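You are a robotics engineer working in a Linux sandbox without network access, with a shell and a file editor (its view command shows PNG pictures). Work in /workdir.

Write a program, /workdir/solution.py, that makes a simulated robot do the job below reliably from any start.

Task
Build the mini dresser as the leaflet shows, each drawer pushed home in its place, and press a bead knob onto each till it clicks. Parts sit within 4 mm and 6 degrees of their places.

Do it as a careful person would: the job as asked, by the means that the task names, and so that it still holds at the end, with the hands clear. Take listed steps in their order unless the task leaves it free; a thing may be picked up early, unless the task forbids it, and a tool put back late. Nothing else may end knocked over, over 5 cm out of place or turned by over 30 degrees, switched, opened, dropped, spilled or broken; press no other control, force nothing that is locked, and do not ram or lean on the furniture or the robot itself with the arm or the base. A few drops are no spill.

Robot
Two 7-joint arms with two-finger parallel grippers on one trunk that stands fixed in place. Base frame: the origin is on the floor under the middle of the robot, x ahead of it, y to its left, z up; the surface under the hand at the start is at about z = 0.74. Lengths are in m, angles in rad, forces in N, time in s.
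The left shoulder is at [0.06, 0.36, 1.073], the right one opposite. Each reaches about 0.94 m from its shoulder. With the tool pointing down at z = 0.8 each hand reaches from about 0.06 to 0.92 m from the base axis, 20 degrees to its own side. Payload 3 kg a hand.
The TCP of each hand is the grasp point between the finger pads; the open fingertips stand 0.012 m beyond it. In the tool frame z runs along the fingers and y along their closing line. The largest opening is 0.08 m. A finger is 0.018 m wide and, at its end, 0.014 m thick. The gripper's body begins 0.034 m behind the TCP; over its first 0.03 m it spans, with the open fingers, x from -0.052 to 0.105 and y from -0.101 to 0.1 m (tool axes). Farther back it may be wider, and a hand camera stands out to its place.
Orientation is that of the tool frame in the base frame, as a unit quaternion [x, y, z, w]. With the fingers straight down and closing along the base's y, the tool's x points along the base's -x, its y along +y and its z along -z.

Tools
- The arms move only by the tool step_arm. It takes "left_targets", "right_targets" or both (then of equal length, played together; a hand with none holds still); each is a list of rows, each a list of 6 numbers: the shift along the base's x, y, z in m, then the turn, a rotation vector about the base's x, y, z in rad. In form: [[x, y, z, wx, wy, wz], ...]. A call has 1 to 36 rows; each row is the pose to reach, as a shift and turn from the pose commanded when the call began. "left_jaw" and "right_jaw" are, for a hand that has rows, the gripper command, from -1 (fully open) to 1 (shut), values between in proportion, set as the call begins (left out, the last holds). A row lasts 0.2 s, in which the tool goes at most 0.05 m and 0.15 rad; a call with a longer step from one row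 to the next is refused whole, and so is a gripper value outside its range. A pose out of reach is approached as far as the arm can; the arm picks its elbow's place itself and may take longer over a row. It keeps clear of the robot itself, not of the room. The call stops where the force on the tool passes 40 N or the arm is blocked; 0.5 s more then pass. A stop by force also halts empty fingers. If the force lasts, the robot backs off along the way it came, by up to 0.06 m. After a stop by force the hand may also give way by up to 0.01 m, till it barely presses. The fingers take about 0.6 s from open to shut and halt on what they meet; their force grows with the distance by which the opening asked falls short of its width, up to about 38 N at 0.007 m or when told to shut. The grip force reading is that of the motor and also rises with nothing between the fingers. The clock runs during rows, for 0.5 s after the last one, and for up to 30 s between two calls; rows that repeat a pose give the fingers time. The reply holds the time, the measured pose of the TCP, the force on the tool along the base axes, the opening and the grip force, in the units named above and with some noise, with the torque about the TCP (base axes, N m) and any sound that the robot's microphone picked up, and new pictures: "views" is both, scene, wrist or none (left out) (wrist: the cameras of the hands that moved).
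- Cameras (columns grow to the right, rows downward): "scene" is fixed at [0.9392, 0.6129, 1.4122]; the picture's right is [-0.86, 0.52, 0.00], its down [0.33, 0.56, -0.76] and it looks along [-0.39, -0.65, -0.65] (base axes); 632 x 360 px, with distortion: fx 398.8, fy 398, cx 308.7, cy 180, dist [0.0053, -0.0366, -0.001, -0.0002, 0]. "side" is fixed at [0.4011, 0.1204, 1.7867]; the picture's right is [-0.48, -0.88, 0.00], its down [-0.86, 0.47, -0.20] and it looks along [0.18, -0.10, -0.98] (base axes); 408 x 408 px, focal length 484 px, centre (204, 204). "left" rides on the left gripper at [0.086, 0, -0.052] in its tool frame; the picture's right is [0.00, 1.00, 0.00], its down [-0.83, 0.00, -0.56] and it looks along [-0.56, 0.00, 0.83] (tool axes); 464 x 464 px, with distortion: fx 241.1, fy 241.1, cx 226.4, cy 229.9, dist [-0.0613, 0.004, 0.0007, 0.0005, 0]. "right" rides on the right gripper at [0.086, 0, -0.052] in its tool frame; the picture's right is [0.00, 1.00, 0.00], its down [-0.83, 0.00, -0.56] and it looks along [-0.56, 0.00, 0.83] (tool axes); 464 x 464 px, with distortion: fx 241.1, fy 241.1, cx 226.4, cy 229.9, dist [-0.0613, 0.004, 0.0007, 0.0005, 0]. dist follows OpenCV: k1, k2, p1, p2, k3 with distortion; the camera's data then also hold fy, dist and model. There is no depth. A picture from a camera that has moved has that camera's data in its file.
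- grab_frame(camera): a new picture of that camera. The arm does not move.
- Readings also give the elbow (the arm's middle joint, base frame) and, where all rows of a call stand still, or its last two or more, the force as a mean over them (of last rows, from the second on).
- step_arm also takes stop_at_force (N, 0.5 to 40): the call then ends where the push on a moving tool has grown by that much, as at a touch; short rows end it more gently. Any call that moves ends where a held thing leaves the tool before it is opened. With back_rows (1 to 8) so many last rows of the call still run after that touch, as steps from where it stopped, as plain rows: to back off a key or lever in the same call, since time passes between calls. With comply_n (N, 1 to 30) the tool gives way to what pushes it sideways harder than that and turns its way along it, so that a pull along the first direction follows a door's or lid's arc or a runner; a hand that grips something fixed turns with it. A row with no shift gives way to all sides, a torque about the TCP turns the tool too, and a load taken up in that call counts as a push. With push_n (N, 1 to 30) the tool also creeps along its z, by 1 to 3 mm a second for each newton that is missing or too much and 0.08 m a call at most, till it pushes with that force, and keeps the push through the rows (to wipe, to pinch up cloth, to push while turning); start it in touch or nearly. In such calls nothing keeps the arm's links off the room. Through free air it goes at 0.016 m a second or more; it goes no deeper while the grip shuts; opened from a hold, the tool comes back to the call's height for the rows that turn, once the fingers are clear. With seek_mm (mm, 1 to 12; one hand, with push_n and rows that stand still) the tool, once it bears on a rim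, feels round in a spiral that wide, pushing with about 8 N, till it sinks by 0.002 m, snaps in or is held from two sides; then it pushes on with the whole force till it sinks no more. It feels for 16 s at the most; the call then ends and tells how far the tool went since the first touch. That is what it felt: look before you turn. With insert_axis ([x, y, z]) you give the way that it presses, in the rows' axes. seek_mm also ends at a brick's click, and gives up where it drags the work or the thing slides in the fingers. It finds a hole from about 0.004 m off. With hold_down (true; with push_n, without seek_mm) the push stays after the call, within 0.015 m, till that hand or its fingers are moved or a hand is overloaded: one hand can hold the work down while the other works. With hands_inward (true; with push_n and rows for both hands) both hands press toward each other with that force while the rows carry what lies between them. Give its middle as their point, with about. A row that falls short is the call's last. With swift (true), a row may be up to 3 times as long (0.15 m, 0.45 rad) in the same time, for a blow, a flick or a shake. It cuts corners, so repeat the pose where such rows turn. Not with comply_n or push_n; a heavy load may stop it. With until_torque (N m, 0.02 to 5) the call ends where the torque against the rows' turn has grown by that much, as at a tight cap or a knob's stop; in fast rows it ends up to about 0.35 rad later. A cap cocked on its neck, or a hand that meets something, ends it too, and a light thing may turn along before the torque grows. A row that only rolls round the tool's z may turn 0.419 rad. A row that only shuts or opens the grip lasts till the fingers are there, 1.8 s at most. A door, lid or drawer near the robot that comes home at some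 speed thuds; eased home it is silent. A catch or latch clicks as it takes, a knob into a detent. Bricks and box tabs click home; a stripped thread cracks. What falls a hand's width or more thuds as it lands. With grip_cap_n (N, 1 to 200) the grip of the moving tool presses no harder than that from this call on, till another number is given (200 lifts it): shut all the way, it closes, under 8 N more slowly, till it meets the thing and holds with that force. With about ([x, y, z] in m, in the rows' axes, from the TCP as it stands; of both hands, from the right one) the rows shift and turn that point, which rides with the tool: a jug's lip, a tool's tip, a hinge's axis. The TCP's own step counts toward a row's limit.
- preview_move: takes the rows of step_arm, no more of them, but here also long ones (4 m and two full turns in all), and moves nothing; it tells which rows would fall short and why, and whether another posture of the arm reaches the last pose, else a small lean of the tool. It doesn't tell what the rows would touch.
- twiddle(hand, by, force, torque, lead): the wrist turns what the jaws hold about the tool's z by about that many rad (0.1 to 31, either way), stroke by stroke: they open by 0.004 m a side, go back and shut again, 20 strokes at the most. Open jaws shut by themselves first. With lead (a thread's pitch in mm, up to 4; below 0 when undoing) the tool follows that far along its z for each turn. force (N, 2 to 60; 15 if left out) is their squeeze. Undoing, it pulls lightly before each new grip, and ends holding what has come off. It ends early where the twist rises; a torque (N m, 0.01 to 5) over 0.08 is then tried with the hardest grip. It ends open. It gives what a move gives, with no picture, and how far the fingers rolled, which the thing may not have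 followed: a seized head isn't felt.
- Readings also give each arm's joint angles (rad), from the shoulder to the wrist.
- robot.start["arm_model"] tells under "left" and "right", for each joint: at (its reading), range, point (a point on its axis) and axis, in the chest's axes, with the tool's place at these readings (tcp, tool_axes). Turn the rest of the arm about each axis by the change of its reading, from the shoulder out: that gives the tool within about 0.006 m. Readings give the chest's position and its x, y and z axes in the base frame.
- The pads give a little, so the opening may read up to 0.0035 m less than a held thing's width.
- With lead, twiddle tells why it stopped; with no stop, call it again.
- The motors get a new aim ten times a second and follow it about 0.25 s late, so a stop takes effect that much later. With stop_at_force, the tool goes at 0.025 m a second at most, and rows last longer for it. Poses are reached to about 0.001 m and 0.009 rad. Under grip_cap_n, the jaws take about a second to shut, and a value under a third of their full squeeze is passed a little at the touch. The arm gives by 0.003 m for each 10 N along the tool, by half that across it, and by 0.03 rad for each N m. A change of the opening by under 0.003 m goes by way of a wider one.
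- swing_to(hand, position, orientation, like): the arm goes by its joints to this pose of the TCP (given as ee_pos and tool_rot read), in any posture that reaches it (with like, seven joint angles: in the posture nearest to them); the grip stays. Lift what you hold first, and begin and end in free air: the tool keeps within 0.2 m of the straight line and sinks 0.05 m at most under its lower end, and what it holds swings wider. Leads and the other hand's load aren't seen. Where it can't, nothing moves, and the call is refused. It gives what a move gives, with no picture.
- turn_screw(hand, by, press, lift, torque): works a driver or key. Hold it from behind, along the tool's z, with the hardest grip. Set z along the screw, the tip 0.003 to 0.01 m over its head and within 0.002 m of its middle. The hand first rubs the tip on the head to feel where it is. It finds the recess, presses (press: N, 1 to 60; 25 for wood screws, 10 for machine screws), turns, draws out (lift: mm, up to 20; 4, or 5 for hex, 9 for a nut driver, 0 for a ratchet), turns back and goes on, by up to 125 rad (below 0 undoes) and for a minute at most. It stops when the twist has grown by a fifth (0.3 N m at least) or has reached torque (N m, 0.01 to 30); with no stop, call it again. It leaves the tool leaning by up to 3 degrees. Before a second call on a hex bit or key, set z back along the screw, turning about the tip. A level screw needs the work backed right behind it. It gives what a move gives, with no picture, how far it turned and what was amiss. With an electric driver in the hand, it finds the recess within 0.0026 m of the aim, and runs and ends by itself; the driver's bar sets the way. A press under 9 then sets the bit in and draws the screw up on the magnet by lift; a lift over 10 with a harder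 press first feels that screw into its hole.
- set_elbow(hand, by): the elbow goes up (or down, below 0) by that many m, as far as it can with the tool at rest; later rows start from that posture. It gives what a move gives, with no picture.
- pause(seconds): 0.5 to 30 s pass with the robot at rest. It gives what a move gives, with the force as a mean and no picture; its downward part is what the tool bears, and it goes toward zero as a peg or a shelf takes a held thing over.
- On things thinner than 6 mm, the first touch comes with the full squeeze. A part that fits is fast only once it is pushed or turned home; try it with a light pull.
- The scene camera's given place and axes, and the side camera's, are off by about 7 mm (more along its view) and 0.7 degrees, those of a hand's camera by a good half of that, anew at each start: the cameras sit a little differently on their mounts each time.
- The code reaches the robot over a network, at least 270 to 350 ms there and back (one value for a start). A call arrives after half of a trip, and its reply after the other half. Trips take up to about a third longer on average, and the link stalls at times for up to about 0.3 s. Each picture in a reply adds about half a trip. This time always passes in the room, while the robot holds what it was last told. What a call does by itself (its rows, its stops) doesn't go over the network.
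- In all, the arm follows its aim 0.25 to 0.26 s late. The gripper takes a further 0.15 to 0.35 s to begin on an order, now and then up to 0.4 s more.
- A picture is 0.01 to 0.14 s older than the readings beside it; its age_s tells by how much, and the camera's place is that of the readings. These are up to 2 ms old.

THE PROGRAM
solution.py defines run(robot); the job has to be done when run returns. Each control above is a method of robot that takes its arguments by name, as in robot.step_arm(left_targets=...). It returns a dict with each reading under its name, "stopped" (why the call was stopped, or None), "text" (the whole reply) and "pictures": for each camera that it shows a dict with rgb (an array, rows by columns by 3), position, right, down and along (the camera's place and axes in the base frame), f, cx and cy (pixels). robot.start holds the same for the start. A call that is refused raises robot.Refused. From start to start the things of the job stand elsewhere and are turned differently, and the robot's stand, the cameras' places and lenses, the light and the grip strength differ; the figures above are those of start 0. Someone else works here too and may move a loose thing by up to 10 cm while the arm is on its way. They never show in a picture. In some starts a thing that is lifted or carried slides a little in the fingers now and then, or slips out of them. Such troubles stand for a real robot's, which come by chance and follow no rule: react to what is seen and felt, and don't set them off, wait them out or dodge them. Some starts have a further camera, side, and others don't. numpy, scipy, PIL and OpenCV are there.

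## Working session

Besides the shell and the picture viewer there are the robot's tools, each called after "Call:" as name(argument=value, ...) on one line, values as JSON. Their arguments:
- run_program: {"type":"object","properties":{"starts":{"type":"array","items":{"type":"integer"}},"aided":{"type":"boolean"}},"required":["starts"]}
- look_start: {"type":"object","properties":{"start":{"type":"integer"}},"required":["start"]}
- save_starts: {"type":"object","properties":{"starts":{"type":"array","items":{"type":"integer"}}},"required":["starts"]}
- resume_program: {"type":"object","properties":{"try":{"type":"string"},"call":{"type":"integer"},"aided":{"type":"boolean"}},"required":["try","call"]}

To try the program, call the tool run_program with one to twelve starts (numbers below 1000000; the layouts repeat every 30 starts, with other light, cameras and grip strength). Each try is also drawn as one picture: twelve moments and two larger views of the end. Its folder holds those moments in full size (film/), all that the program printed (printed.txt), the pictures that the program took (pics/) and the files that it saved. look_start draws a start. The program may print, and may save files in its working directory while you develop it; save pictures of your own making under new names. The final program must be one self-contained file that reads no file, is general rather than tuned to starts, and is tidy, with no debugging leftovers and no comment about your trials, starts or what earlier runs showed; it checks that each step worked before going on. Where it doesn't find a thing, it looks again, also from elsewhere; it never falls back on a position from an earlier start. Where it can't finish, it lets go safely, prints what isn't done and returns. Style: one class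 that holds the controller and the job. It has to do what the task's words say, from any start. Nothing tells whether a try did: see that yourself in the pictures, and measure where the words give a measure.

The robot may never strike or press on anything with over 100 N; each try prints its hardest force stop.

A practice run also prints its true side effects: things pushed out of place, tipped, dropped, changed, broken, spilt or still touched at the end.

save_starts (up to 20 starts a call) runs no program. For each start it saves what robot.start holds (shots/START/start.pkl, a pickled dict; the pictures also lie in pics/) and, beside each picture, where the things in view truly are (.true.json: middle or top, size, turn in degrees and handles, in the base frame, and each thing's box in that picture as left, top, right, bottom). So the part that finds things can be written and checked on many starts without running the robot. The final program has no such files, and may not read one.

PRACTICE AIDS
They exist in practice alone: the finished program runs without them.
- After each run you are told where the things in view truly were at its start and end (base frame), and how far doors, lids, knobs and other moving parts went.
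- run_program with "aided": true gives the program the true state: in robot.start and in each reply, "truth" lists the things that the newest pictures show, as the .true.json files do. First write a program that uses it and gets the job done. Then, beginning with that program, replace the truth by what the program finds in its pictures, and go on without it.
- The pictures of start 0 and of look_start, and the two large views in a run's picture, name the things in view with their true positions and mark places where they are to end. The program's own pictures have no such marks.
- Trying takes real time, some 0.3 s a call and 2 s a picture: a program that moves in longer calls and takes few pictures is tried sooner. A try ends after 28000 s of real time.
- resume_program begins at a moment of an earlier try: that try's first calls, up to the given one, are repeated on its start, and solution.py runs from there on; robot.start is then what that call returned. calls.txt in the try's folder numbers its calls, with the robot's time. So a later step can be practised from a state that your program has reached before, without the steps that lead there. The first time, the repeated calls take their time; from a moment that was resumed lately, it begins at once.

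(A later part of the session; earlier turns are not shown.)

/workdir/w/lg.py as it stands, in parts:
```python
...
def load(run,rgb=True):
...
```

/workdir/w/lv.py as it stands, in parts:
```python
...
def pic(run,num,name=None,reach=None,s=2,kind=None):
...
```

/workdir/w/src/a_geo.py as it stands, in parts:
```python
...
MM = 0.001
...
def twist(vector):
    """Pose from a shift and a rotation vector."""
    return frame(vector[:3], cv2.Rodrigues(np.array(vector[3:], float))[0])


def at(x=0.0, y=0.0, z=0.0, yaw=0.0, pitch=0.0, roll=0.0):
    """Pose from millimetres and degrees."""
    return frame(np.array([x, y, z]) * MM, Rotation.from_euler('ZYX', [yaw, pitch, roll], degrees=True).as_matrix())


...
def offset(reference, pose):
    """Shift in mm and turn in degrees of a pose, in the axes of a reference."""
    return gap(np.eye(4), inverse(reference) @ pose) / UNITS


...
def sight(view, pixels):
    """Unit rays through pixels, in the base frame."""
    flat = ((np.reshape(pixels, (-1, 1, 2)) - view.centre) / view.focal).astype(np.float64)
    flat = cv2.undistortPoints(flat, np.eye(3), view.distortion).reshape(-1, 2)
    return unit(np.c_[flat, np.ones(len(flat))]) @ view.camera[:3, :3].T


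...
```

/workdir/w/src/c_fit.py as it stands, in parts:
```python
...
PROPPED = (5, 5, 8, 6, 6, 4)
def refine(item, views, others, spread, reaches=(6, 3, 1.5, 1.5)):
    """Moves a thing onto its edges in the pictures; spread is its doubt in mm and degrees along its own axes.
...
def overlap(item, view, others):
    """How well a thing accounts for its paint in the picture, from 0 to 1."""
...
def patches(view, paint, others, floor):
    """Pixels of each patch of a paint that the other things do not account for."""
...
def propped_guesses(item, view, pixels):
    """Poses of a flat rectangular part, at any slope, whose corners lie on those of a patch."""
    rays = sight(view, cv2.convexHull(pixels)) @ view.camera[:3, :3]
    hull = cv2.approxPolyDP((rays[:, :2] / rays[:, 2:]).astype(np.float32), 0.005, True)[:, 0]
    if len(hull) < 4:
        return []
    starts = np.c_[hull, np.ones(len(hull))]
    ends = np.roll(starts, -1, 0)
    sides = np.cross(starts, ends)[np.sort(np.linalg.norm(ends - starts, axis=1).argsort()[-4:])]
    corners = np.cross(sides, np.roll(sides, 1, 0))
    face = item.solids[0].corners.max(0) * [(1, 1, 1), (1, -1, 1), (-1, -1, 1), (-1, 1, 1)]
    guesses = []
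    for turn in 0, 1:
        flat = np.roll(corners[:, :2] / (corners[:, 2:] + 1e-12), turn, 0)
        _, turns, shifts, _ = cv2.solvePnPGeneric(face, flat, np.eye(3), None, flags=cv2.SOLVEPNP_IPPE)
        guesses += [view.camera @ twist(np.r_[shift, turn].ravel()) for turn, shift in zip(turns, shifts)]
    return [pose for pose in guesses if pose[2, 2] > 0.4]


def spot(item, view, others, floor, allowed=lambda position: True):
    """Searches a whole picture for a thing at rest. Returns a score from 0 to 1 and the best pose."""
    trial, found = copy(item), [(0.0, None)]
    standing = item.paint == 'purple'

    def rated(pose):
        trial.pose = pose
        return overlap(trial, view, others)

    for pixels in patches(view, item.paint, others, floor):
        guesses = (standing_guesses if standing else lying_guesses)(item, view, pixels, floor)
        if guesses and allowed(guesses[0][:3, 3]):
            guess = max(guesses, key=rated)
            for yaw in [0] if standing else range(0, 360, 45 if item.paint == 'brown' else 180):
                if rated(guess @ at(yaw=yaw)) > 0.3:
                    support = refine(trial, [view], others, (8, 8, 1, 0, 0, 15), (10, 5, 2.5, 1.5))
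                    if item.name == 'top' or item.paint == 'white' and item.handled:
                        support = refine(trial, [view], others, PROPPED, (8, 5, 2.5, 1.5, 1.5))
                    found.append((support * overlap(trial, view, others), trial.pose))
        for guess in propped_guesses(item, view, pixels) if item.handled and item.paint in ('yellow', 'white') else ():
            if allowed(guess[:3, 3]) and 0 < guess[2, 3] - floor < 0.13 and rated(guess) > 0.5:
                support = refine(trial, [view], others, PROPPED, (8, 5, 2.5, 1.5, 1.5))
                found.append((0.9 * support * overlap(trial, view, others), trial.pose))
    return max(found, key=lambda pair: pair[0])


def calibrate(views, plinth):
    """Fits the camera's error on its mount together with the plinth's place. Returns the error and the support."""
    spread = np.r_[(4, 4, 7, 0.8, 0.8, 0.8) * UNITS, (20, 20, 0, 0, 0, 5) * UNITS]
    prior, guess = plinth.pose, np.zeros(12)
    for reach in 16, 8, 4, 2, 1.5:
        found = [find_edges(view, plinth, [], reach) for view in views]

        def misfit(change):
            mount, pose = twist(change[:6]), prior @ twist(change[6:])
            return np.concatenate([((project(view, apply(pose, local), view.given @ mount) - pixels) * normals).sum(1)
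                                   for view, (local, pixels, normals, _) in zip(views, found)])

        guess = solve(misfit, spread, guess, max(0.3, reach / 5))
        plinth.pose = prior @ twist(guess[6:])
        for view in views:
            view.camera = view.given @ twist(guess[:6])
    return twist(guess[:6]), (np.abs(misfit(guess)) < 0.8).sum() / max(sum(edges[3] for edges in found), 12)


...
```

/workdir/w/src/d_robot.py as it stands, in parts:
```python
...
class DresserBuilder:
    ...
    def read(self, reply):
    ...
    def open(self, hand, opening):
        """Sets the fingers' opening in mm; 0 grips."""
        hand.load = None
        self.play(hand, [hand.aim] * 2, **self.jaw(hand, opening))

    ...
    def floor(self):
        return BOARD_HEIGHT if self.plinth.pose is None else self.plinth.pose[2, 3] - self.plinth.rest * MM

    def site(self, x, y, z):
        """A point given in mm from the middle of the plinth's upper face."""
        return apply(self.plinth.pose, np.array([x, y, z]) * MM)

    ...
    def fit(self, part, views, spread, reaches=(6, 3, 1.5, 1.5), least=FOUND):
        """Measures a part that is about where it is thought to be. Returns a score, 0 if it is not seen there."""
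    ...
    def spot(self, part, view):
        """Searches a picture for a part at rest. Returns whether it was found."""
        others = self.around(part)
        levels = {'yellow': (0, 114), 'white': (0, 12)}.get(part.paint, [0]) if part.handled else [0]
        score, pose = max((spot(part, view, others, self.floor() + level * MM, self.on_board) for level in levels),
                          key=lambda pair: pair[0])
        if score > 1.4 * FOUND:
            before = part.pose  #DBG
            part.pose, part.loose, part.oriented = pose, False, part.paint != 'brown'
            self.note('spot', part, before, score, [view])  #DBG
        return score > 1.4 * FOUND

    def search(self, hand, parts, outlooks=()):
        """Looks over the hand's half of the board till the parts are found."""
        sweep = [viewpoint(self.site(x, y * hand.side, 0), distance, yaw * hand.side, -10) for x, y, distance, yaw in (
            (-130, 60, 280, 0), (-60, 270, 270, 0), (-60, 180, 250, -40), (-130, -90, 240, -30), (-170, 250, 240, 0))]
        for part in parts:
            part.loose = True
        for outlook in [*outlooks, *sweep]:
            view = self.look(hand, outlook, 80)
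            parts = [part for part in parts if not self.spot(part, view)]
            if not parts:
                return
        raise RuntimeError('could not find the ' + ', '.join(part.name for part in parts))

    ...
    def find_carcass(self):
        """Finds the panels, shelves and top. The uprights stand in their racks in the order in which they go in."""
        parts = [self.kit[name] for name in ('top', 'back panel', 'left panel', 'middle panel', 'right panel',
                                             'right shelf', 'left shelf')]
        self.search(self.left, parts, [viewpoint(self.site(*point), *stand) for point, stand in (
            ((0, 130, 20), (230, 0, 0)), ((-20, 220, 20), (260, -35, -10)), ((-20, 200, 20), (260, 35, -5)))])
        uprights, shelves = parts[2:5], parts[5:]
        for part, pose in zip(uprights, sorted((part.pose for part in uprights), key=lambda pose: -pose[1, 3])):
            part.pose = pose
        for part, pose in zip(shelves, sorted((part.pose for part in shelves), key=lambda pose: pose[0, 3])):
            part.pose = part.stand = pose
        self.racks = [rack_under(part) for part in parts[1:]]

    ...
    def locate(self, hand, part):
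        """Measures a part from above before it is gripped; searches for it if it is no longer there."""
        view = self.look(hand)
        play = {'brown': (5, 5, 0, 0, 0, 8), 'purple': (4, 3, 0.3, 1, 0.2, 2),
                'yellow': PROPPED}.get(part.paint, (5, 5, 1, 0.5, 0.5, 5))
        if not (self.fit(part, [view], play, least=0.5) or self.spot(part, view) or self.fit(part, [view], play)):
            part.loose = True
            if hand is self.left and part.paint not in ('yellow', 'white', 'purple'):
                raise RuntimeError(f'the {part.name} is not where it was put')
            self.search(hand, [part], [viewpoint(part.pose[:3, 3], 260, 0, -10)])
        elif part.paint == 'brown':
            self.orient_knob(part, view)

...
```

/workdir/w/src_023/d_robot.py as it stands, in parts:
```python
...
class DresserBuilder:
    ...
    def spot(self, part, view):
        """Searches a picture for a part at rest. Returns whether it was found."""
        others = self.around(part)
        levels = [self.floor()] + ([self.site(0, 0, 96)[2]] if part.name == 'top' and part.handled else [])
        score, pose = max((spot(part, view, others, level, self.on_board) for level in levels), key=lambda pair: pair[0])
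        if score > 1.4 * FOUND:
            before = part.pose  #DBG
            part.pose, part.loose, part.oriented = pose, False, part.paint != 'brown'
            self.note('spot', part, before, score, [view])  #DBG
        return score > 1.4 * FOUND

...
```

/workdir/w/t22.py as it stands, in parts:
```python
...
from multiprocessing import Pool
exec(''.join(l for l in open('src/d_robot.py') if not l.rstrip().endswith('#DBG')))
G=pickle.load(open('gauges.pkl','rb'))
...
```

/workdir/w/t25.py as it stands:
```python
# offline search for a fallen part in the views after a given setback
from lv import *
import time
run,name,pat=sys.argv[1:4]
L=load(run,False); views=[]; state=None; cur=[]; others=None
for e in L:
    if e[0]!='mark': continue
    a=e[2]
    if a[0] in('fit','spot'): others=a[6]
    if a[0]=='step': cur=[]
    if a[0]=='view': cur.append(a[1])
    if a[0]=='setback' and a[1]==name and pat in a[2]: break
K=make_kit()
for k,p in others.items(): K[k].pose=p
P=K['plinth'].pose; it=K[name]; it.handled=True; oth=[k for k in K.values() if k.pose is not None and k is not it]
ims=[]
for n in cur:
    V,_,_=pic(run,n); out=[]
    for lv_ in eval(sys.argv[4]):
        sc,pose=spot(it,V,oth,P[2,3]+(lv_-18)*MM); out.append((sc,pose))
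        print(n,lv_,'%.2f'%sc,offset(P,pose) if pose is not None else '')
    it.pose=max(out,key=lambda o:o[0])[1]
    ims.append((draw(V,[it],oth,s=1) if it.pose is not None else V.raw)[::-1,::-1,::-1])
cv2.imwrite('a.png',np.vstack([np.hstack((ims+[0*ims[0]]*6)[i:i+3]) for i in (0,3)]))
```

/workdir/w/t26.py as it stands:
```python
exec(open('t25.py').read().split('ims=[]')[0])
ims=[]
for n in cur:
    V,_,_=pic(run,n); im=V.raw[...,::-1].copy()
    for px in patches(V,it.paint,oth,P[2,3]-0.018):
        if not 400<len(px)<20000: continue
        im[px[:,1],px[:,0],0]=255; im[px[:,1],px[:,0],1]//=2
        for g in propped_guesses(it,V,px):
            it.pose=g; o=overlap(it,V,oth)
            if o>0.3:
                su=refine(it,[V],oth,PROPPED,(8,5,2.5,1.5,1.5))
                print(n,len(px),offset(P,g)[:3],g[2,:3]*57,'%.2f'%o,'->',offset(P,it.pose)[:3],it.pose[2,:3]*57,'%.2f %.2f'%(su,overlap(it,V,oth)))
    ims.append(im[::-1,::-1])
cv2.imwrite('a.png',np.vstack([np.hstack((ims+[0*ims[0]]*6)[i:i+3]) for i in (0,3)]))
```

```bash
cd /workdir/w; python - <<'E'
import sys; sys.argv=['x','023_start216','left shelf','could not']
exec(open('t25.py').read().split('ims=[]')[0])
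print(cv2.__version__)
for n in cur[:2]:
    V,_,_=pic(run,n)
    for px in patches(V,it.paint,oth,P[2,3]-0.018):
        if not 1500<len(px)<5000: continue
        rays = sight(V, cv2.convexHull(px)) @ V.camera[:3, :3]
        hull = cv2.approxPolyDP((rays[:, :2] / rays[:, 2:]).astype(np.float32), 0.005, True)[:, 0]
        print(n,len(px),(hull*241).round().tolist())
        starts = np.c_[hull, np.ones(len(hull))]; ends = np.roll(starts, -1, 0)
        sides = np.cross(starts, ends)[np.sort(np.linalg.norm(ends - starts, axis=1).argsort()[-4:])]
        corners = np.cross(sides, np.roll(sides, 1, 0)); print((corners[:,:2]/corners[:,2:]*241).round().tolist())
        face = it.solids[0].corners.max(0) * [(1, 1, 1), (1, -1, 1), (-1, -1, 1), (-1, 1, 1)]
        for turn in 0,1:
            flat = np.roll(corners[:, :2] / (corners[:, 2:] + 1e-12), turn, 0)
            _, turns, shifts, err = cv2.solvePnPGeneric(face, flat, np.eye(3), None, flags=cv2.SOLVEPNP_IPPE)
            for r,t,e in zip(turns,shifts,err):
                g=V.camera@twist(np.r_[t,r].ravel()); print('   ',offset(P,g)[:3],g[2,:3]*57,e*241)
E
```

```text
4.12.0
63 2518 [[20.0, 8.0], [-24.0, 7.0], [-26.0, 1.0], [-22.0, -44.0], [-20.0, -47.0], [9.0, -48.0], [17.0, -47.0], [19.0, -45.0], [21.0, -38.0], [22.0, 3.0]]
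[[22.0, 8.0], [-27.0, 7.0], [-22.0, -47.0], [20.0, -48.0]]
    [-62.6 30.5 24.0] [15.9 45.9 -29.8] [40.4]
    [-56.0 30.8 32.1] [-34.6 -14.6 -42.9] [41.1]
    [-75.4 25.6 72.1] [48.3 23.8 18.8] [48.5]
    [-75.9 36.4 74.6] [-48.6 19.4 22.7] [49.4]
64 2913 [[-7.0, 28.0], [-3.0, 36.0], [-3.0, 61.0], [-6.0, 92.0], [-43.0, 95.0], [-50.0, 94.0], [-53.0, 88.0], [-45.0, 30.0], [-43.0, 28.0]]
[[-0.0, 28.0], [-6.0, 92.0], [-54.0, 96.0], [-44.0, 28.0]]
    [-120.0 36.5 98.8] [46.0 32.8 7.7] [58.2]
    [-116.5 47.1 95.7] [-31.0 24.9 40.8] [65.7]
    [-69.2 35.0 41.0] [-4.7 27.1 -49.9] [39.5]
    [-75.1 33.0 36.6] [-11.8 44.0 -34.2] [41.1]
```

```bash
cd /workdir/w; python - <<'E'
def sub(f,a,b):
    s=open(f).read(); assert s.count(a)==1,(s.count(a),a); open(f,'w').write(s.replace(a,b))
C='src/c_fit.py'
sub(C,"[(1, 1, 1), (1, -1, 1), (-1, -1, 1), (-1, 1, 1)]","[(1, 1, 0), (1, -1, 0), (-1, -1, 0), (-1, 1, 0)]")
sub(C,"        flat = np.roll(corners[:, :2] / (corners[:, 2:] + 1e-12), turn, 0)\n","        flat = np.roll(corners[:, :2] / (corners[:, 2:] + 1e-12), turn, 0).copy()\n")
E
python t26.py 023_start213 "right shelf" "could not";python t26.py 023_start212 "top" "could not"; python t26.py 023_start216 "left shelf" "could not"
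```

```text
42 2340 [-126.8 10.0 61.7] [-40.0 -17.0 36.9] 0.86 -> [-125.4 9.8 58.0] [-41.0 -13.5 37.2] 0.41 0.90
42 2340 [-102.2 16.5 1.4] [15.1 -6.8 54.5] 0.94 -> [-104.6 16.5 2.5] [14.9 -6.5 54.6] 0.91 0.97
42 2340 [-107.9 16.6 1.8] [-45.3 -13.6 31.8] 0.92 -> [-106.6 18.3 -2.6] [-42.3 -18.4 33.4] 0.67 0.92
42 955 [-59.7 -223.4 -151.8] [8.1 19.2 53.1] 0.94 -> [-64.5 -221.3 -152.4] [7.2 9.9 55.7] 0.74 0.81
42 955 [-111.8 -158.0 -1.0] [40.9 -13.3 37.4] 0.82 -> [-111.4 -155.3 -1.0] [38.1 -16.9 38.8] 0.68 0.86
42 563 [-59.7 -362.3 -151.9] [8.4 28.2 48.8] 0.81 -> [-72.8 -360.2 -156.7] [6.4 17.4 53.9] 0.64 0.56
42 563 [-112.2 -247.3 0.6] [38.1 -10.6 41.1] 0.71 -> [-110.2 -244.6 -2.1] [34.3 -12.3 43.8] 0.70 0.70
42 453 [250.0 -285.5 -295.2] [-3.2 -8.1 56.3] 0.86 -> [242.7 -286.9 -307.5] [1.9 -7.2 56.5] 0.21 0.67
42 453 [174.7 -245.2 -201.1] [26.6 -26.2 43.1] 0.84 -> [165.5 -243.2 -210.9] [26.6 -26.1 43.2] 0.43 0.65
43 2196 [-100.8 15.6 -0.5] [-14.2 6.5 54.8] 0.90 -> [-104.0 16.5 1.2] [-14.4 5.9 54.8] 0.89 0.96
43 2196 [-119.7 18.0 27.8] [38.4 -19.9 37.1] 0.88 -> [-118.6 17.9 22.9] [38.9 -16.6 38.2] 0.54 0.89
43 416 [-0.3 -336.7 -209.8] [11.1 25.3 49.9] 0.79 -> [-5.4 -334.3 -214.7] [10.2 13.7 54.4] 0.63 0.65
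43 416 [-85.0 -200.0 -49.3] [34.7 -14.2 43.0] 0.70 -> [-85.2 -196.9 -50.0] [31.5 -16.8 44.5] 0.56 0.73
44 912 [-77.6 17.9 -12.3] [-25.4 7.8 50.4] 0.71 -> [-76.0 17.4 -10.9] [-23.5 15.7 49.5] 0.54 0.71
44 912 [-73.2 0.5 -29.9] [23.6 5.5 51.6] 0.76 -> [-67.2 -0.8 -24.9] [24.2 6.5 51.2] 0.61 0.73
46 4100 [-104.0 15.9 4.3] [-15.0 4.0 54.9] 0.94 -> [-104.6 16.3 2.3] [-14.9 6.8 54.6] 0.95 0.98
46 4100 [-125.1 10.1 40.0] [-33.8 -16.9 42.7] 0.87 -> [-124.0 9.6 37.7] [-35.3 -9.4 43.7] 0.65 0.88
46 997 [-40.9 -235.9 -149.2] [9.6 16.7 53.6] 0.89 -> [-44.8 -232.1 -148.3] [10.9 7.7 55.4] 0.60 0.86
46 997 [-101.0 -171.1 -24.0] [37.4 -16.5 39.8] 0.78 -> [-100.4 -168.5 -25.2] [34.7 -18.8 41.1] 0.62 0.87
47 1475 [-100.4 11.8 -0.5] [-14.9 6.7 54.6] 0.80 -> [-98.4 12.3 -3.2] [-16.0 4.9 54.5] 0.81 0.93
47 1475 [-135.6 57.6 43.5] [23.0 1.8 52.1] 0.75 -> [-134.0 57.6 40.0] [22.5 1.4 52.3] 0.69 0.95
68 8881 [-107.1 6.3 96.1] [8.1 -40.5 39.3] 0.69 -> [-106.3 7.3 91.3] [13.9 -43.2 34.5] 0.34 0.75
68 8881 [-95.7 -2.7 133.5] [4.7 28.0 49.4] 0.52 -> [-96.1 -5.5 130.7] [10.7 34.2 44.3] 0.19 0.57
68 8881 [-112.3 -9.6 137.0] [-8.9 -48.2 29.1] 0.57 -> [-112.3 -7.7 134.6] [-18.7 -48.7 22.9] 0.22 0.62
68 8881 [-104.9 11.2 151.2] [-6.8 40.3 39.7] 0.52 -> [-107.0 7.3 151.0] [-9.4 42.1 37.3] 0.13 0.53
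68 4567 [-104.9 29.3 -41.9] [19.6 -1.6 53.5] 0.58 -> [-107.7 26.9 -43.9] [31.7 22.4 41.7] 0.30 0.58
68 4567 [-103.6 25.2 -39.2] [-12.4 12.0 54.3] 0.59 -> [-102.2 19.2 -35.2] [-1.6 15.9 54.7] 0.39 0.66
68 4567 [-125.9 21.8 58.0] [4.2 -51.8 23.5] 0.60 -> [-119.1 16.9 49.7] [7.8 -51.2 23.8] 0.36 0.72
68 4567 [-116.8 12.7 99.8] [6.3 48.2 29.7] 0.46 -> [-111.4 13.1 98.0] [-4.6 47.9 30.5] 0.23 0.51
68 4314 [-60.6 -28.2 73.2] [7.8 41.1 38.7] 0.46 -> [-58.5 -27.9 68.6] [-2.9 43.5 36.7] 0.42 0.48
68 4314 [-23.7 -31.7 -50.1] [8.1 -3.7 56.3] 0.38 -> [-17.0 -34.5 -47.9] [20.9 1.6 53.0] 0.53 0.37
68 4314 [-30.4 -30.6 -47.5] [-37.3 -14.2 40.7] 0.38 -> [-29.3 -27.3 -48.8] [-31.4 -13.3 45.7] 0.45 0.42
68 1490 [378.6 -116.9 -251.3] [49.5 -4.8 27.9] 0.91 -> [379.5 -118.2 -246.9] [44.6 -7.0 34.8] 0.81 0.92
68 1490 [378.9 -116.3 -248.4] [21.8 -6.6 52.2] 0.93 -> [373.6 -114.7 -242.7] [32.9 -6.1 46.1] 0.61 0.94
68 1490 [215.5 -82.7 -59.2] [-5.8 20.3 52.9] 0.79 -> [216.0 -84.2 -57.5] [-10.8 21.6 51.6] 0.40 0.81
68 748 [423.2 -86.2 -297.9] [33.1 32.7 32.9] 0.67 -> [423.0 -87.5 -296.5] [36.5 33.6 28.2] 0.37 0.78
68 748 [565.9 -102.1 -455.5] [5.6 -9.5 55.9] 0.71 -> [566.9 -97.6 -454.3] [2.6 -12.0 55.7] 0.54 0.71
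68 742 [401.7 -164.0 -275.1] [36.2 31.0 31.3] 0.74 -> [398.5 -171.5 -271.9] [35.9 37.5 23.5] 0.25 0.74
68 742 [629.5 -224.0 -533.7] [-10.9 -43.0 35.7] 0.75 -> [632.5 -230.0 -527.0] [-6.2 -42.7 37.2] 0.46 0.77
68 742 [624.8 -222.1 -526.1] [-13.2 -28.0 47.9] 0.75 -> [622.6 -227.6 -522.9] [-8.8 -32.3 46.1] 0.36 0.81
68 1220 [427.6 295.0 57.6] [17.6 11.4 53.0] 0.68 -> [426.8 295.7 58.2] [16.8 13.1 52.9] 0.54 0.72
68 1220 [606.1 389.8 -35.6] [-3.1 -9.6 56.1] 0.71 -> [607.7 386.9 -33.5] [1.2 -9.7 56.2] 0.52 0.70
68 635 [765.3 431.4 -128.4] [3.6 4.3 56.7] 0.64 -> [765.0 433.1 -127.8] [7.1 2.9 56.5] 0.39 0.65
68 635 [693.1 400.1 -90.8] [-8.1 9.4 55.6] 0.64 -> [690.1 409.1 -87.5] [-10.8 5.9 55.6] 0.41 0.67
69 8075 [-133.8 23.4 79.8] [8.4 28.6 48.6] 0.50 -> [-130.8 26.0 85.9] [-5.5 25.0 50.9] 0.17 0.53
69 8075 [-92.1 21.2 -12.0] [-37.4 12.9 41.0] 0.73 -> [-84.4 18.4 -22.5] [-41.8 -8.0 37.9] 0.34 0.73
69 8075 [-100.0 9.6 -0.8] [-16.6 -23.9 49.0] 0.69 -> [-93.1 7.7 -7.2] [-24.2 -30.8 41.4] 0.32 0.72
70 791 [-44.4 -303.0 -366.7] [-26.9 -12.9 48.6] 0.45 -> [-56.2 -305.1 -362.5] [-28.4 -17.4 46.3] 0.15 0.52
70 791 [-26.3 -392.6 -466.0] [16.9 40.2 36.7] 0.50 -> [-36.2 -397.7 -456.9] [13.2 41.3 37.0] 0.15 0.55
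70 496 [54.2 -859.7 -964.5] [8.6 8.5 55.7] 0.67 -> [54.8 -863.1 -957.3] [10.5 10.4 55.0] 0.40 0.69
70 496 [30.5 -730.5 -825.9] [-13.1 19.8 51.8] 0.66 -> [31.1 -735.8 -817.4] [-15.4 20.5 50.9] 0.41 0.70
70 744 [167.0 114.4 20.9] [-11.2 16.0 53.5] 0.30 -> [165.6 115.7 19.8] [-12.0 13.8 54.0] 0.28 0.27
70 744 [223.9 94.6 -16.6] [3.5 20.7 53.0] 0.36 -> [222.7 93.2 -18.2] [11.4 24.7 50.1] 0.27 0.46
70 411 [469.9 23.3 -175.6] [-7.0 19.7 53.0] 0.44 -> [464.2 10.7 -176.4] [-15.2 16.5 52.4] 0.40 0.51
70 411 [482.2 20.4 -183.3] [8.9 18.0 53.4] 0.43 -> [479.8 14.3 -183.0] [2.0 21.2 52.9] 0.38 0.45
71 4132 [-129.1 -1.6 7.5] [17.7 48.0 25.1] 0.43 -> [-126.3 -2.3 9.0] [5.7 50.5 25.9] 0.26 0.46
71 4132 [-128.2 18.9 33.8] [41.0 8.5 38.6] 0.43 -> [-127.1 19.5 35.9] [42.4 12.1 36.2] 0.13 0.53
71 2459 [-125.9 -270.9 -272.6] [21.9 -6.8 52.2] 0.69 -> [-123.3 -275.7 -268.4] [30.8 -0.2 48.0] 0.36 0.80
71 2459 [-125.4 -136.1 -138.8] [-21.0 17.3 50.1] 0.67 -> [-119.9 -136.1 -138.5] [-32.2 19.4 42.8] 0.32 0.68
71 1673 [-90.8 -226.2 -131.9] [11.5 30.2 46.9] 0.43 -> [-84.6 -227.9 -129.7] [9.1 30.9 47.0] 0.31 0.43
71 1673 [-92.2 -182.6 -95.8] [21.4 9.4 52.0] 0.42 -> [-88.8 -182.7 -94.9] [23.7 8.9 51.1] 0.32 0.47
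71 956 [392.3 39.8 -125.8] [-5.5 13.3 55.2] 0.69 -> [392.5 40.5 -126.7] [-2.6 14.8 55.0] 0.40 0.71
71 956 [544.5 -14.5 -227.6] [-5.3 13.5 55.1] 0.77 -> [545.2 -18.1 -228.2] [-2.0 11.6 55.8] 0.64 0.77
71 507 [969.9 -119.7 -497.9] [44.1 -15.9 32.5] 0.60 -> [971.0 -119.1 -495.4] [43.8 -17.0 32.3] 0.40 0.59
71 507 [915.3 -103.9 -460.8] [2.2 -8.5 56.3] 0.58 -> [915.9 -104.3 -456.1] [1.3 -3.8 56.9] 0.41 0.61
71 449 [582.5 -72.0 -266.0] [23.4 -43.8 28.0] 0.36 -> [586.9 -64.9 -260.0] [21.9 -36.1 38.3] 0.30 0.44
71 449 [574.7 -69.7 -259.0] [-42.9 -2.0 37.5] 0.39 -> [575.2 -64.2 -258.9] [-31.9 1.3 47.2] 0.30 0.44
71 746 [352.0 -279.6 -98.5] [-29.8 7.3 48.0] 0.80 -> [353.8 -276.9 -98.9] [-28.2 6.7 49.1] 0.38 0.80
71 746 [554.5 -494.8 -234.2] [-11.9 31.2 46.2] 0.77 -> [557.5 -490.4 -231.0] [-13.5 28.9 47.2] 0.50 0.76
72 15224 [-117.8 -1.2 55.4] [18.4 31.5 43.8] 0.64 -> [-103.4 -2.8 45.6] [20.2 27.2 45.8] 0.33 0.80
72 15224 [-96.4 27.7 1.0] [-2.2 3.7 56.8] 0.79 -> [-96.4 25.5 3.8] [-16.0 7.9 54.1] 0.36 0.84
72 1423 [663.3 -164.6 -268.3] [11.5 -47.4 29.5] 0.86 -> [662.7 -163.8 -265.7] [9.8 -50.4 24.7] 0.51 0.85
72 699 [875.0 -200.4 -434.8] [46.8 19.3 26.2] 0.71 -> [872.2 -202.3 -437.1] [46.9 20.5 25.2] 0.55 0.71
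72 699 [915.9 -203.7 -456.9] [-2.1 -15.4 54.8] 0.73 -> [915.2 -210.4 -455.7] [-1.3 -15.9 54.7] 0.38 0.69
72 724 [1180.9 -224.3 -478.0] [40.9 7.8 39.0] 0.66 -> [1179.2 -227.5 -473.9] [43.4 4.6 36.7] 0.32 0.62
72 724 [830.1 -178.2 -301.6] [-0.1 -3.3 56.9] 0.65 -> [828.9 -182.2 -303.0] [-2.8 -4.4 56.8] 0.26 0.62
73 3803 [-176.6 123.4 109.0] [11.9 -23.7 50.5] 0.44 -> [-178.8 125.3 110.1] [14.4 -23.8 49.8] 0.22 0.45
73 3803 [-159.4 104.0 89.5] [-9.8 -22.7 51.4] 0.51 -> [-163.1 101.6 87.8] [-10.4 -24.5 50.4] 0.21 0.50
73 2531 [10.1 -164.5 -164.7] [22.0 17.2 49.7] 0.74 -> [9.7 -168.8 -154.1] [18.7 23.1 48.6] 0.49 0.82
73 2531 [-4.1 -134.9 -136.8] [2.5 6.0 56.6] 0.74 -> [-5.1 -139.7 -129.4] [5.7 9.2 56.0] 0.34 0.84
73 415 [523.3 38.2 -137.0] [4.0 14.5 55.0] 0.63 -> [524.5 34.0 -132.8] [5.1 14.6 54.9] 0.62 0.86
73 415 [846.2 -46.2 -281.5] [5.2 -1.3 56.7] 0.67 -> [846.4 -48.8 -278.1] [5.7 -2.5 56.7] 0.71 0.75
63 18232 [-174.4 33.4 243.9] [0.4 -50.4 26.6] 0.42 -> [-175.0 33.4 243.4] [-0.3 -50.4 26.6] 0.28 0.36
63 983 [-102.6 -214.3 -88.4] [4.7 28.7 49.0] 0.80 -> [-100.1 -210.6 -91.4] [4.0 20.5 53.0] 0.62 0.74
63 983 [-121.1 -128.8 45.3] [40.9 -5.6 39.4] 0.68 -> [-123.1 -125.0 43.7] [38.9 -2.1 41.6] 0.60 0.72
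63 2518 [-60.5 30.6 22.7] [48.2 2.2 30.4] 0.96 -> [-57.9 30.7 20.4] [47.6 -0.2 31.3] 0.91 0.97
63 2518 [-56.8 30.7 29.8] [-18.5 -3.5 53.8] 0.90 -> [-56.3 30.3 23.9] [-16.5 -9.6 53.7] 0.63 0.96
63 2518 [-74.8 27.7 70.9] [44.9 -20.3 28.5] 0.86 -> [-68.9 30.0 61.6] [43.3 -20.7 30.7] 0.42 0.89
63 2518 [-75.5 34.3 73.3] [-45.7 -17.5 29.3] 0.87 -> [-68.0 31.7 57.7] [-43.1 -21.3 30.6] 0.49 0.91
63 479 [165.7 -328.9 -264.4] [9.2 15.1 54.2] 0.84 -> [154.7 -324.1 -280.0] [13.3 16.4 52.9] 0.26 0.49
63 479 [59.1 -210.0 -79.7] [34.0 -17.4 42.3] 0.75 -> [48.9 -209.4 -85.7] [34.5 -16.1 42.4] 0.45 0.68
64 433 [-3.3 -335.1 -209.6] [9.6 25.3 50.2] 0.80 -> [-8.5 -333.1 -214.3] [9.2 14.4 54.4] 0.67 0.67
64 433 [-86.6 -199.5 -49.2] [34.8 -13.5 43.0] 0.71 -> [-90.0 -197.4 -52.8] [31.4 -12.7 45.9] 0.60 0.66
64 2913 [-68.9 34.2 38.6] [-10.6 17.5 53.2] 0.91 -> [-61.6 31.9 28.7] [-13.6 11.7 54.1] 0.73 0.94
65 1995 [-87.9 97.0 77.4] [18.4 -42.2 33.6] 0.69 -> [-91.6 97.5 77.6] [16.4 -45.0 30.9] 0.25 0.84
65 1995 [-67.1 51.7 30.0] [-49.0 6.1 28.5] 0.74 -> [-68.8 50.5 34.1] [-51.8 8.7 22.0] 0.46 0.92
67 5030 [-64.1 28.3 24.8] [49.8 1.3 27.7] 0.96 -> [-57.4 30.2 18.3] [47.9 1.6 30.8] 0.85 0.98
67 5030 [-61.7 26.6 29.6] [14.8 23.1 49.9] 0.92 -> [-55.8 29.5 21.1] [18.6 18.7 50.5] 0.63 0.95
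67 5030 [-108.2 11.7 86.2] [-33.7 -37.6 26.5] 0.83 -> [-98.3 12.9 77.8] [-30.6 -40.8 25.5] 0.50 0.90
67 1029 [-49.1 -232.3 -145.0] [12.6 15.8 53.3] 0.89 -> [-52.9 -230.4 -146.9] [9.4 7.2 55.8] 0.71 0.82
67 1029 [-106.1 -166.7 -17.6] [37.5 -17.0 39.4] 0.81 -> [-104.6 -164.7 -19.8] [34.6 -19.0 41.1] 0.58 0.84
```

```bash
cd /workdir/w; python - <<'E'
def sub(f,a,b):
    s=open(f).read(); assert s.count(a)==1,(s.count(a),a); open(f,'w').write(s.replace(a,b))
C='src/c_fit.py'; D='src/d_robot.py'
s=open(C).read()
a=s.index("def spot(item, view"); b=s.index("def calibrate(")
s=s[:a]+'''def spot(item, view, others, floor, allowed=lambda position: True):
    """Searches a whole picture for a thing at rest. Returns a score from 0 to 1 and the best pose."""
    trial, found = copy(item), [(0.0, None)]
    standing, fallen_shelf = item.paint == 'purple', item.paint == 'white' and item.handled

    def rated(pose):
        trial.pose = pose
        return overlap(trial, view, others)

    for pixels in patches(view, item.paint, others, floor):
        guesses = (standing_guesses if standing else lying_guesses)(item, view, pixels, floor)
        if guesses and allowed(guesses[0][:3, 3]):
            guess = max(guesses, key=rated)
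            for yaw in [0] if standing else range(0, 360, 45 if item.paint == 'brown' else 180):
                if rated(guess @ at(yaw=yaw)) > 0.3:
                    support = refine(trial, [view], others, (8, 8, 1, 0, 0, 15), (10, 5, 2.5, 1.5))
                    if item.name == 'top' or fallen_shelf:
                        support = refine(trial, [view], others, PROPPED, (8, 5, 2.5, 1.5, 1.5))
                    found.append((support * rated(trial.pose), trial.pose))
        for guess in propped_guesses(item, view, pixels) if fallen_shelf else ():
            if allowed(guess[:3, 3]) and 0 < guess[2, 3] - floor < 0.07 and rated(guess) > 0.7:
                score = refine(trial, [view], others, PROPPED, (8, 5, 2.5, 1.5, 1.5)) * rated(trial.pose)
                if score > 0.72:
                    found.append((score - 0.05, trial.pose))
    return max(found, key=lambda pair: pair[0])


'''+s[b:]
open(C,'w').write(s)
sub(C,"item.solids[0].corners.max(0) *","item.corners.max(0) *")
sub(D,"""        levels = {'yellow': (0, 114), 'white': (0, 12)}.get(part.paint, [0]) if part.handled else [0]
        score, pose = max((spot(part, view, others, self.floor() + level * MM, self.on_board) for level in levels),
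                          key=lambda pair: pair[0])
""","""        levels = [self.floor()] + ([self.site(0, 0, 96)[2]] if part.name == 'top' and part.handled else [])
        score, pose = max((spot(part, view, others, level, self.on_board) for level in levels),
                          key=lambda pair: pair[0])
""")
sub(D,"""        play = {'brown': (5, 5, 0, 0, 0, 8), 'purple': (4, 3, 0.3, 1, 0.2, 2),
                'yellow': PROPPED}.get(part.paint, (5, 5, 1, 0.5, 0.5, 5))
        if not (self.fit(part, [view], play, least=0.5) or self.spot(part, view) or self.fit(part, [view], play)):
""","""        play = {'brown': (5, 5, 0, 0, 0, 8), 'purple': (4, 3, 0.3, 1, 0.2, 2),
                'yellow': PROPPED}.get(part.paint, (5, 5, 1, 0.5, 0.5, 5))
        least = 0.75 if part.paint == 'white' and part.handled else 0.5
        if not (self.fit(part, [view], play, least=least) or self.spot(part, view) or self.fit(part, [view], play)):
""")
E
python t25.py 023_start213 "right shelf" "could not" "(0,)"; python t25.py 023_start216 "left shelf" "could not" "(0,)"; python - <<'E'
from vt import *
S=[]
for run in ['022_start%d'%s for s in (210,212,213,216,218,219)]+['023_start%d'%s for s in (210,212,216,218)]:
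    L=load(run,False)
    S+=[round(e[2][4],2) for e in L if e[0]=='mark' and e[2][0]=='fit' and 'shelf' in e[2][1] and len(e[2][5])==1]
print(np.histogram(S,np.arange(0,1.01,.1))[0])
E
```

```text
42 0 0.83 [-104.6 16.5 2.5 23.0 -10.9 174.9]
43 0 0.84 [-103.1 16.2 -0.5 21.6 -9.3 175.1]
44 0 0.00 
45 0 0.00 
46 0 0.94 [-104.4 16.4 1.9 7.5 14.8 -3.4]
47 0 0.70 [-98.4 12.3 -3.2 5.8 16.0 -5.3]
63 0 0.83 [-57.9 30.7 20.4 -0.4 -56.7 -0.3]
64 0 0.59 [-43.6 24.8 -7.7 -2.0 6.8 168.1]
65 0 0.41 [-42.3 22.6 -5.8 -1.7 -5.0 -2.8]
66 0 0.00 
67 0 0.79 [-57.4 30.2 18.3 2.0 -57.2 0.1]
68 0 0.00 
[ 1  4  7  2  0  2  2 13 43 49]
```

```bash
cd /workdir/w; python build.py carcass "{'shelf':0.9,'top':0.6,'most':2}"
```

```text
1466 lines
```

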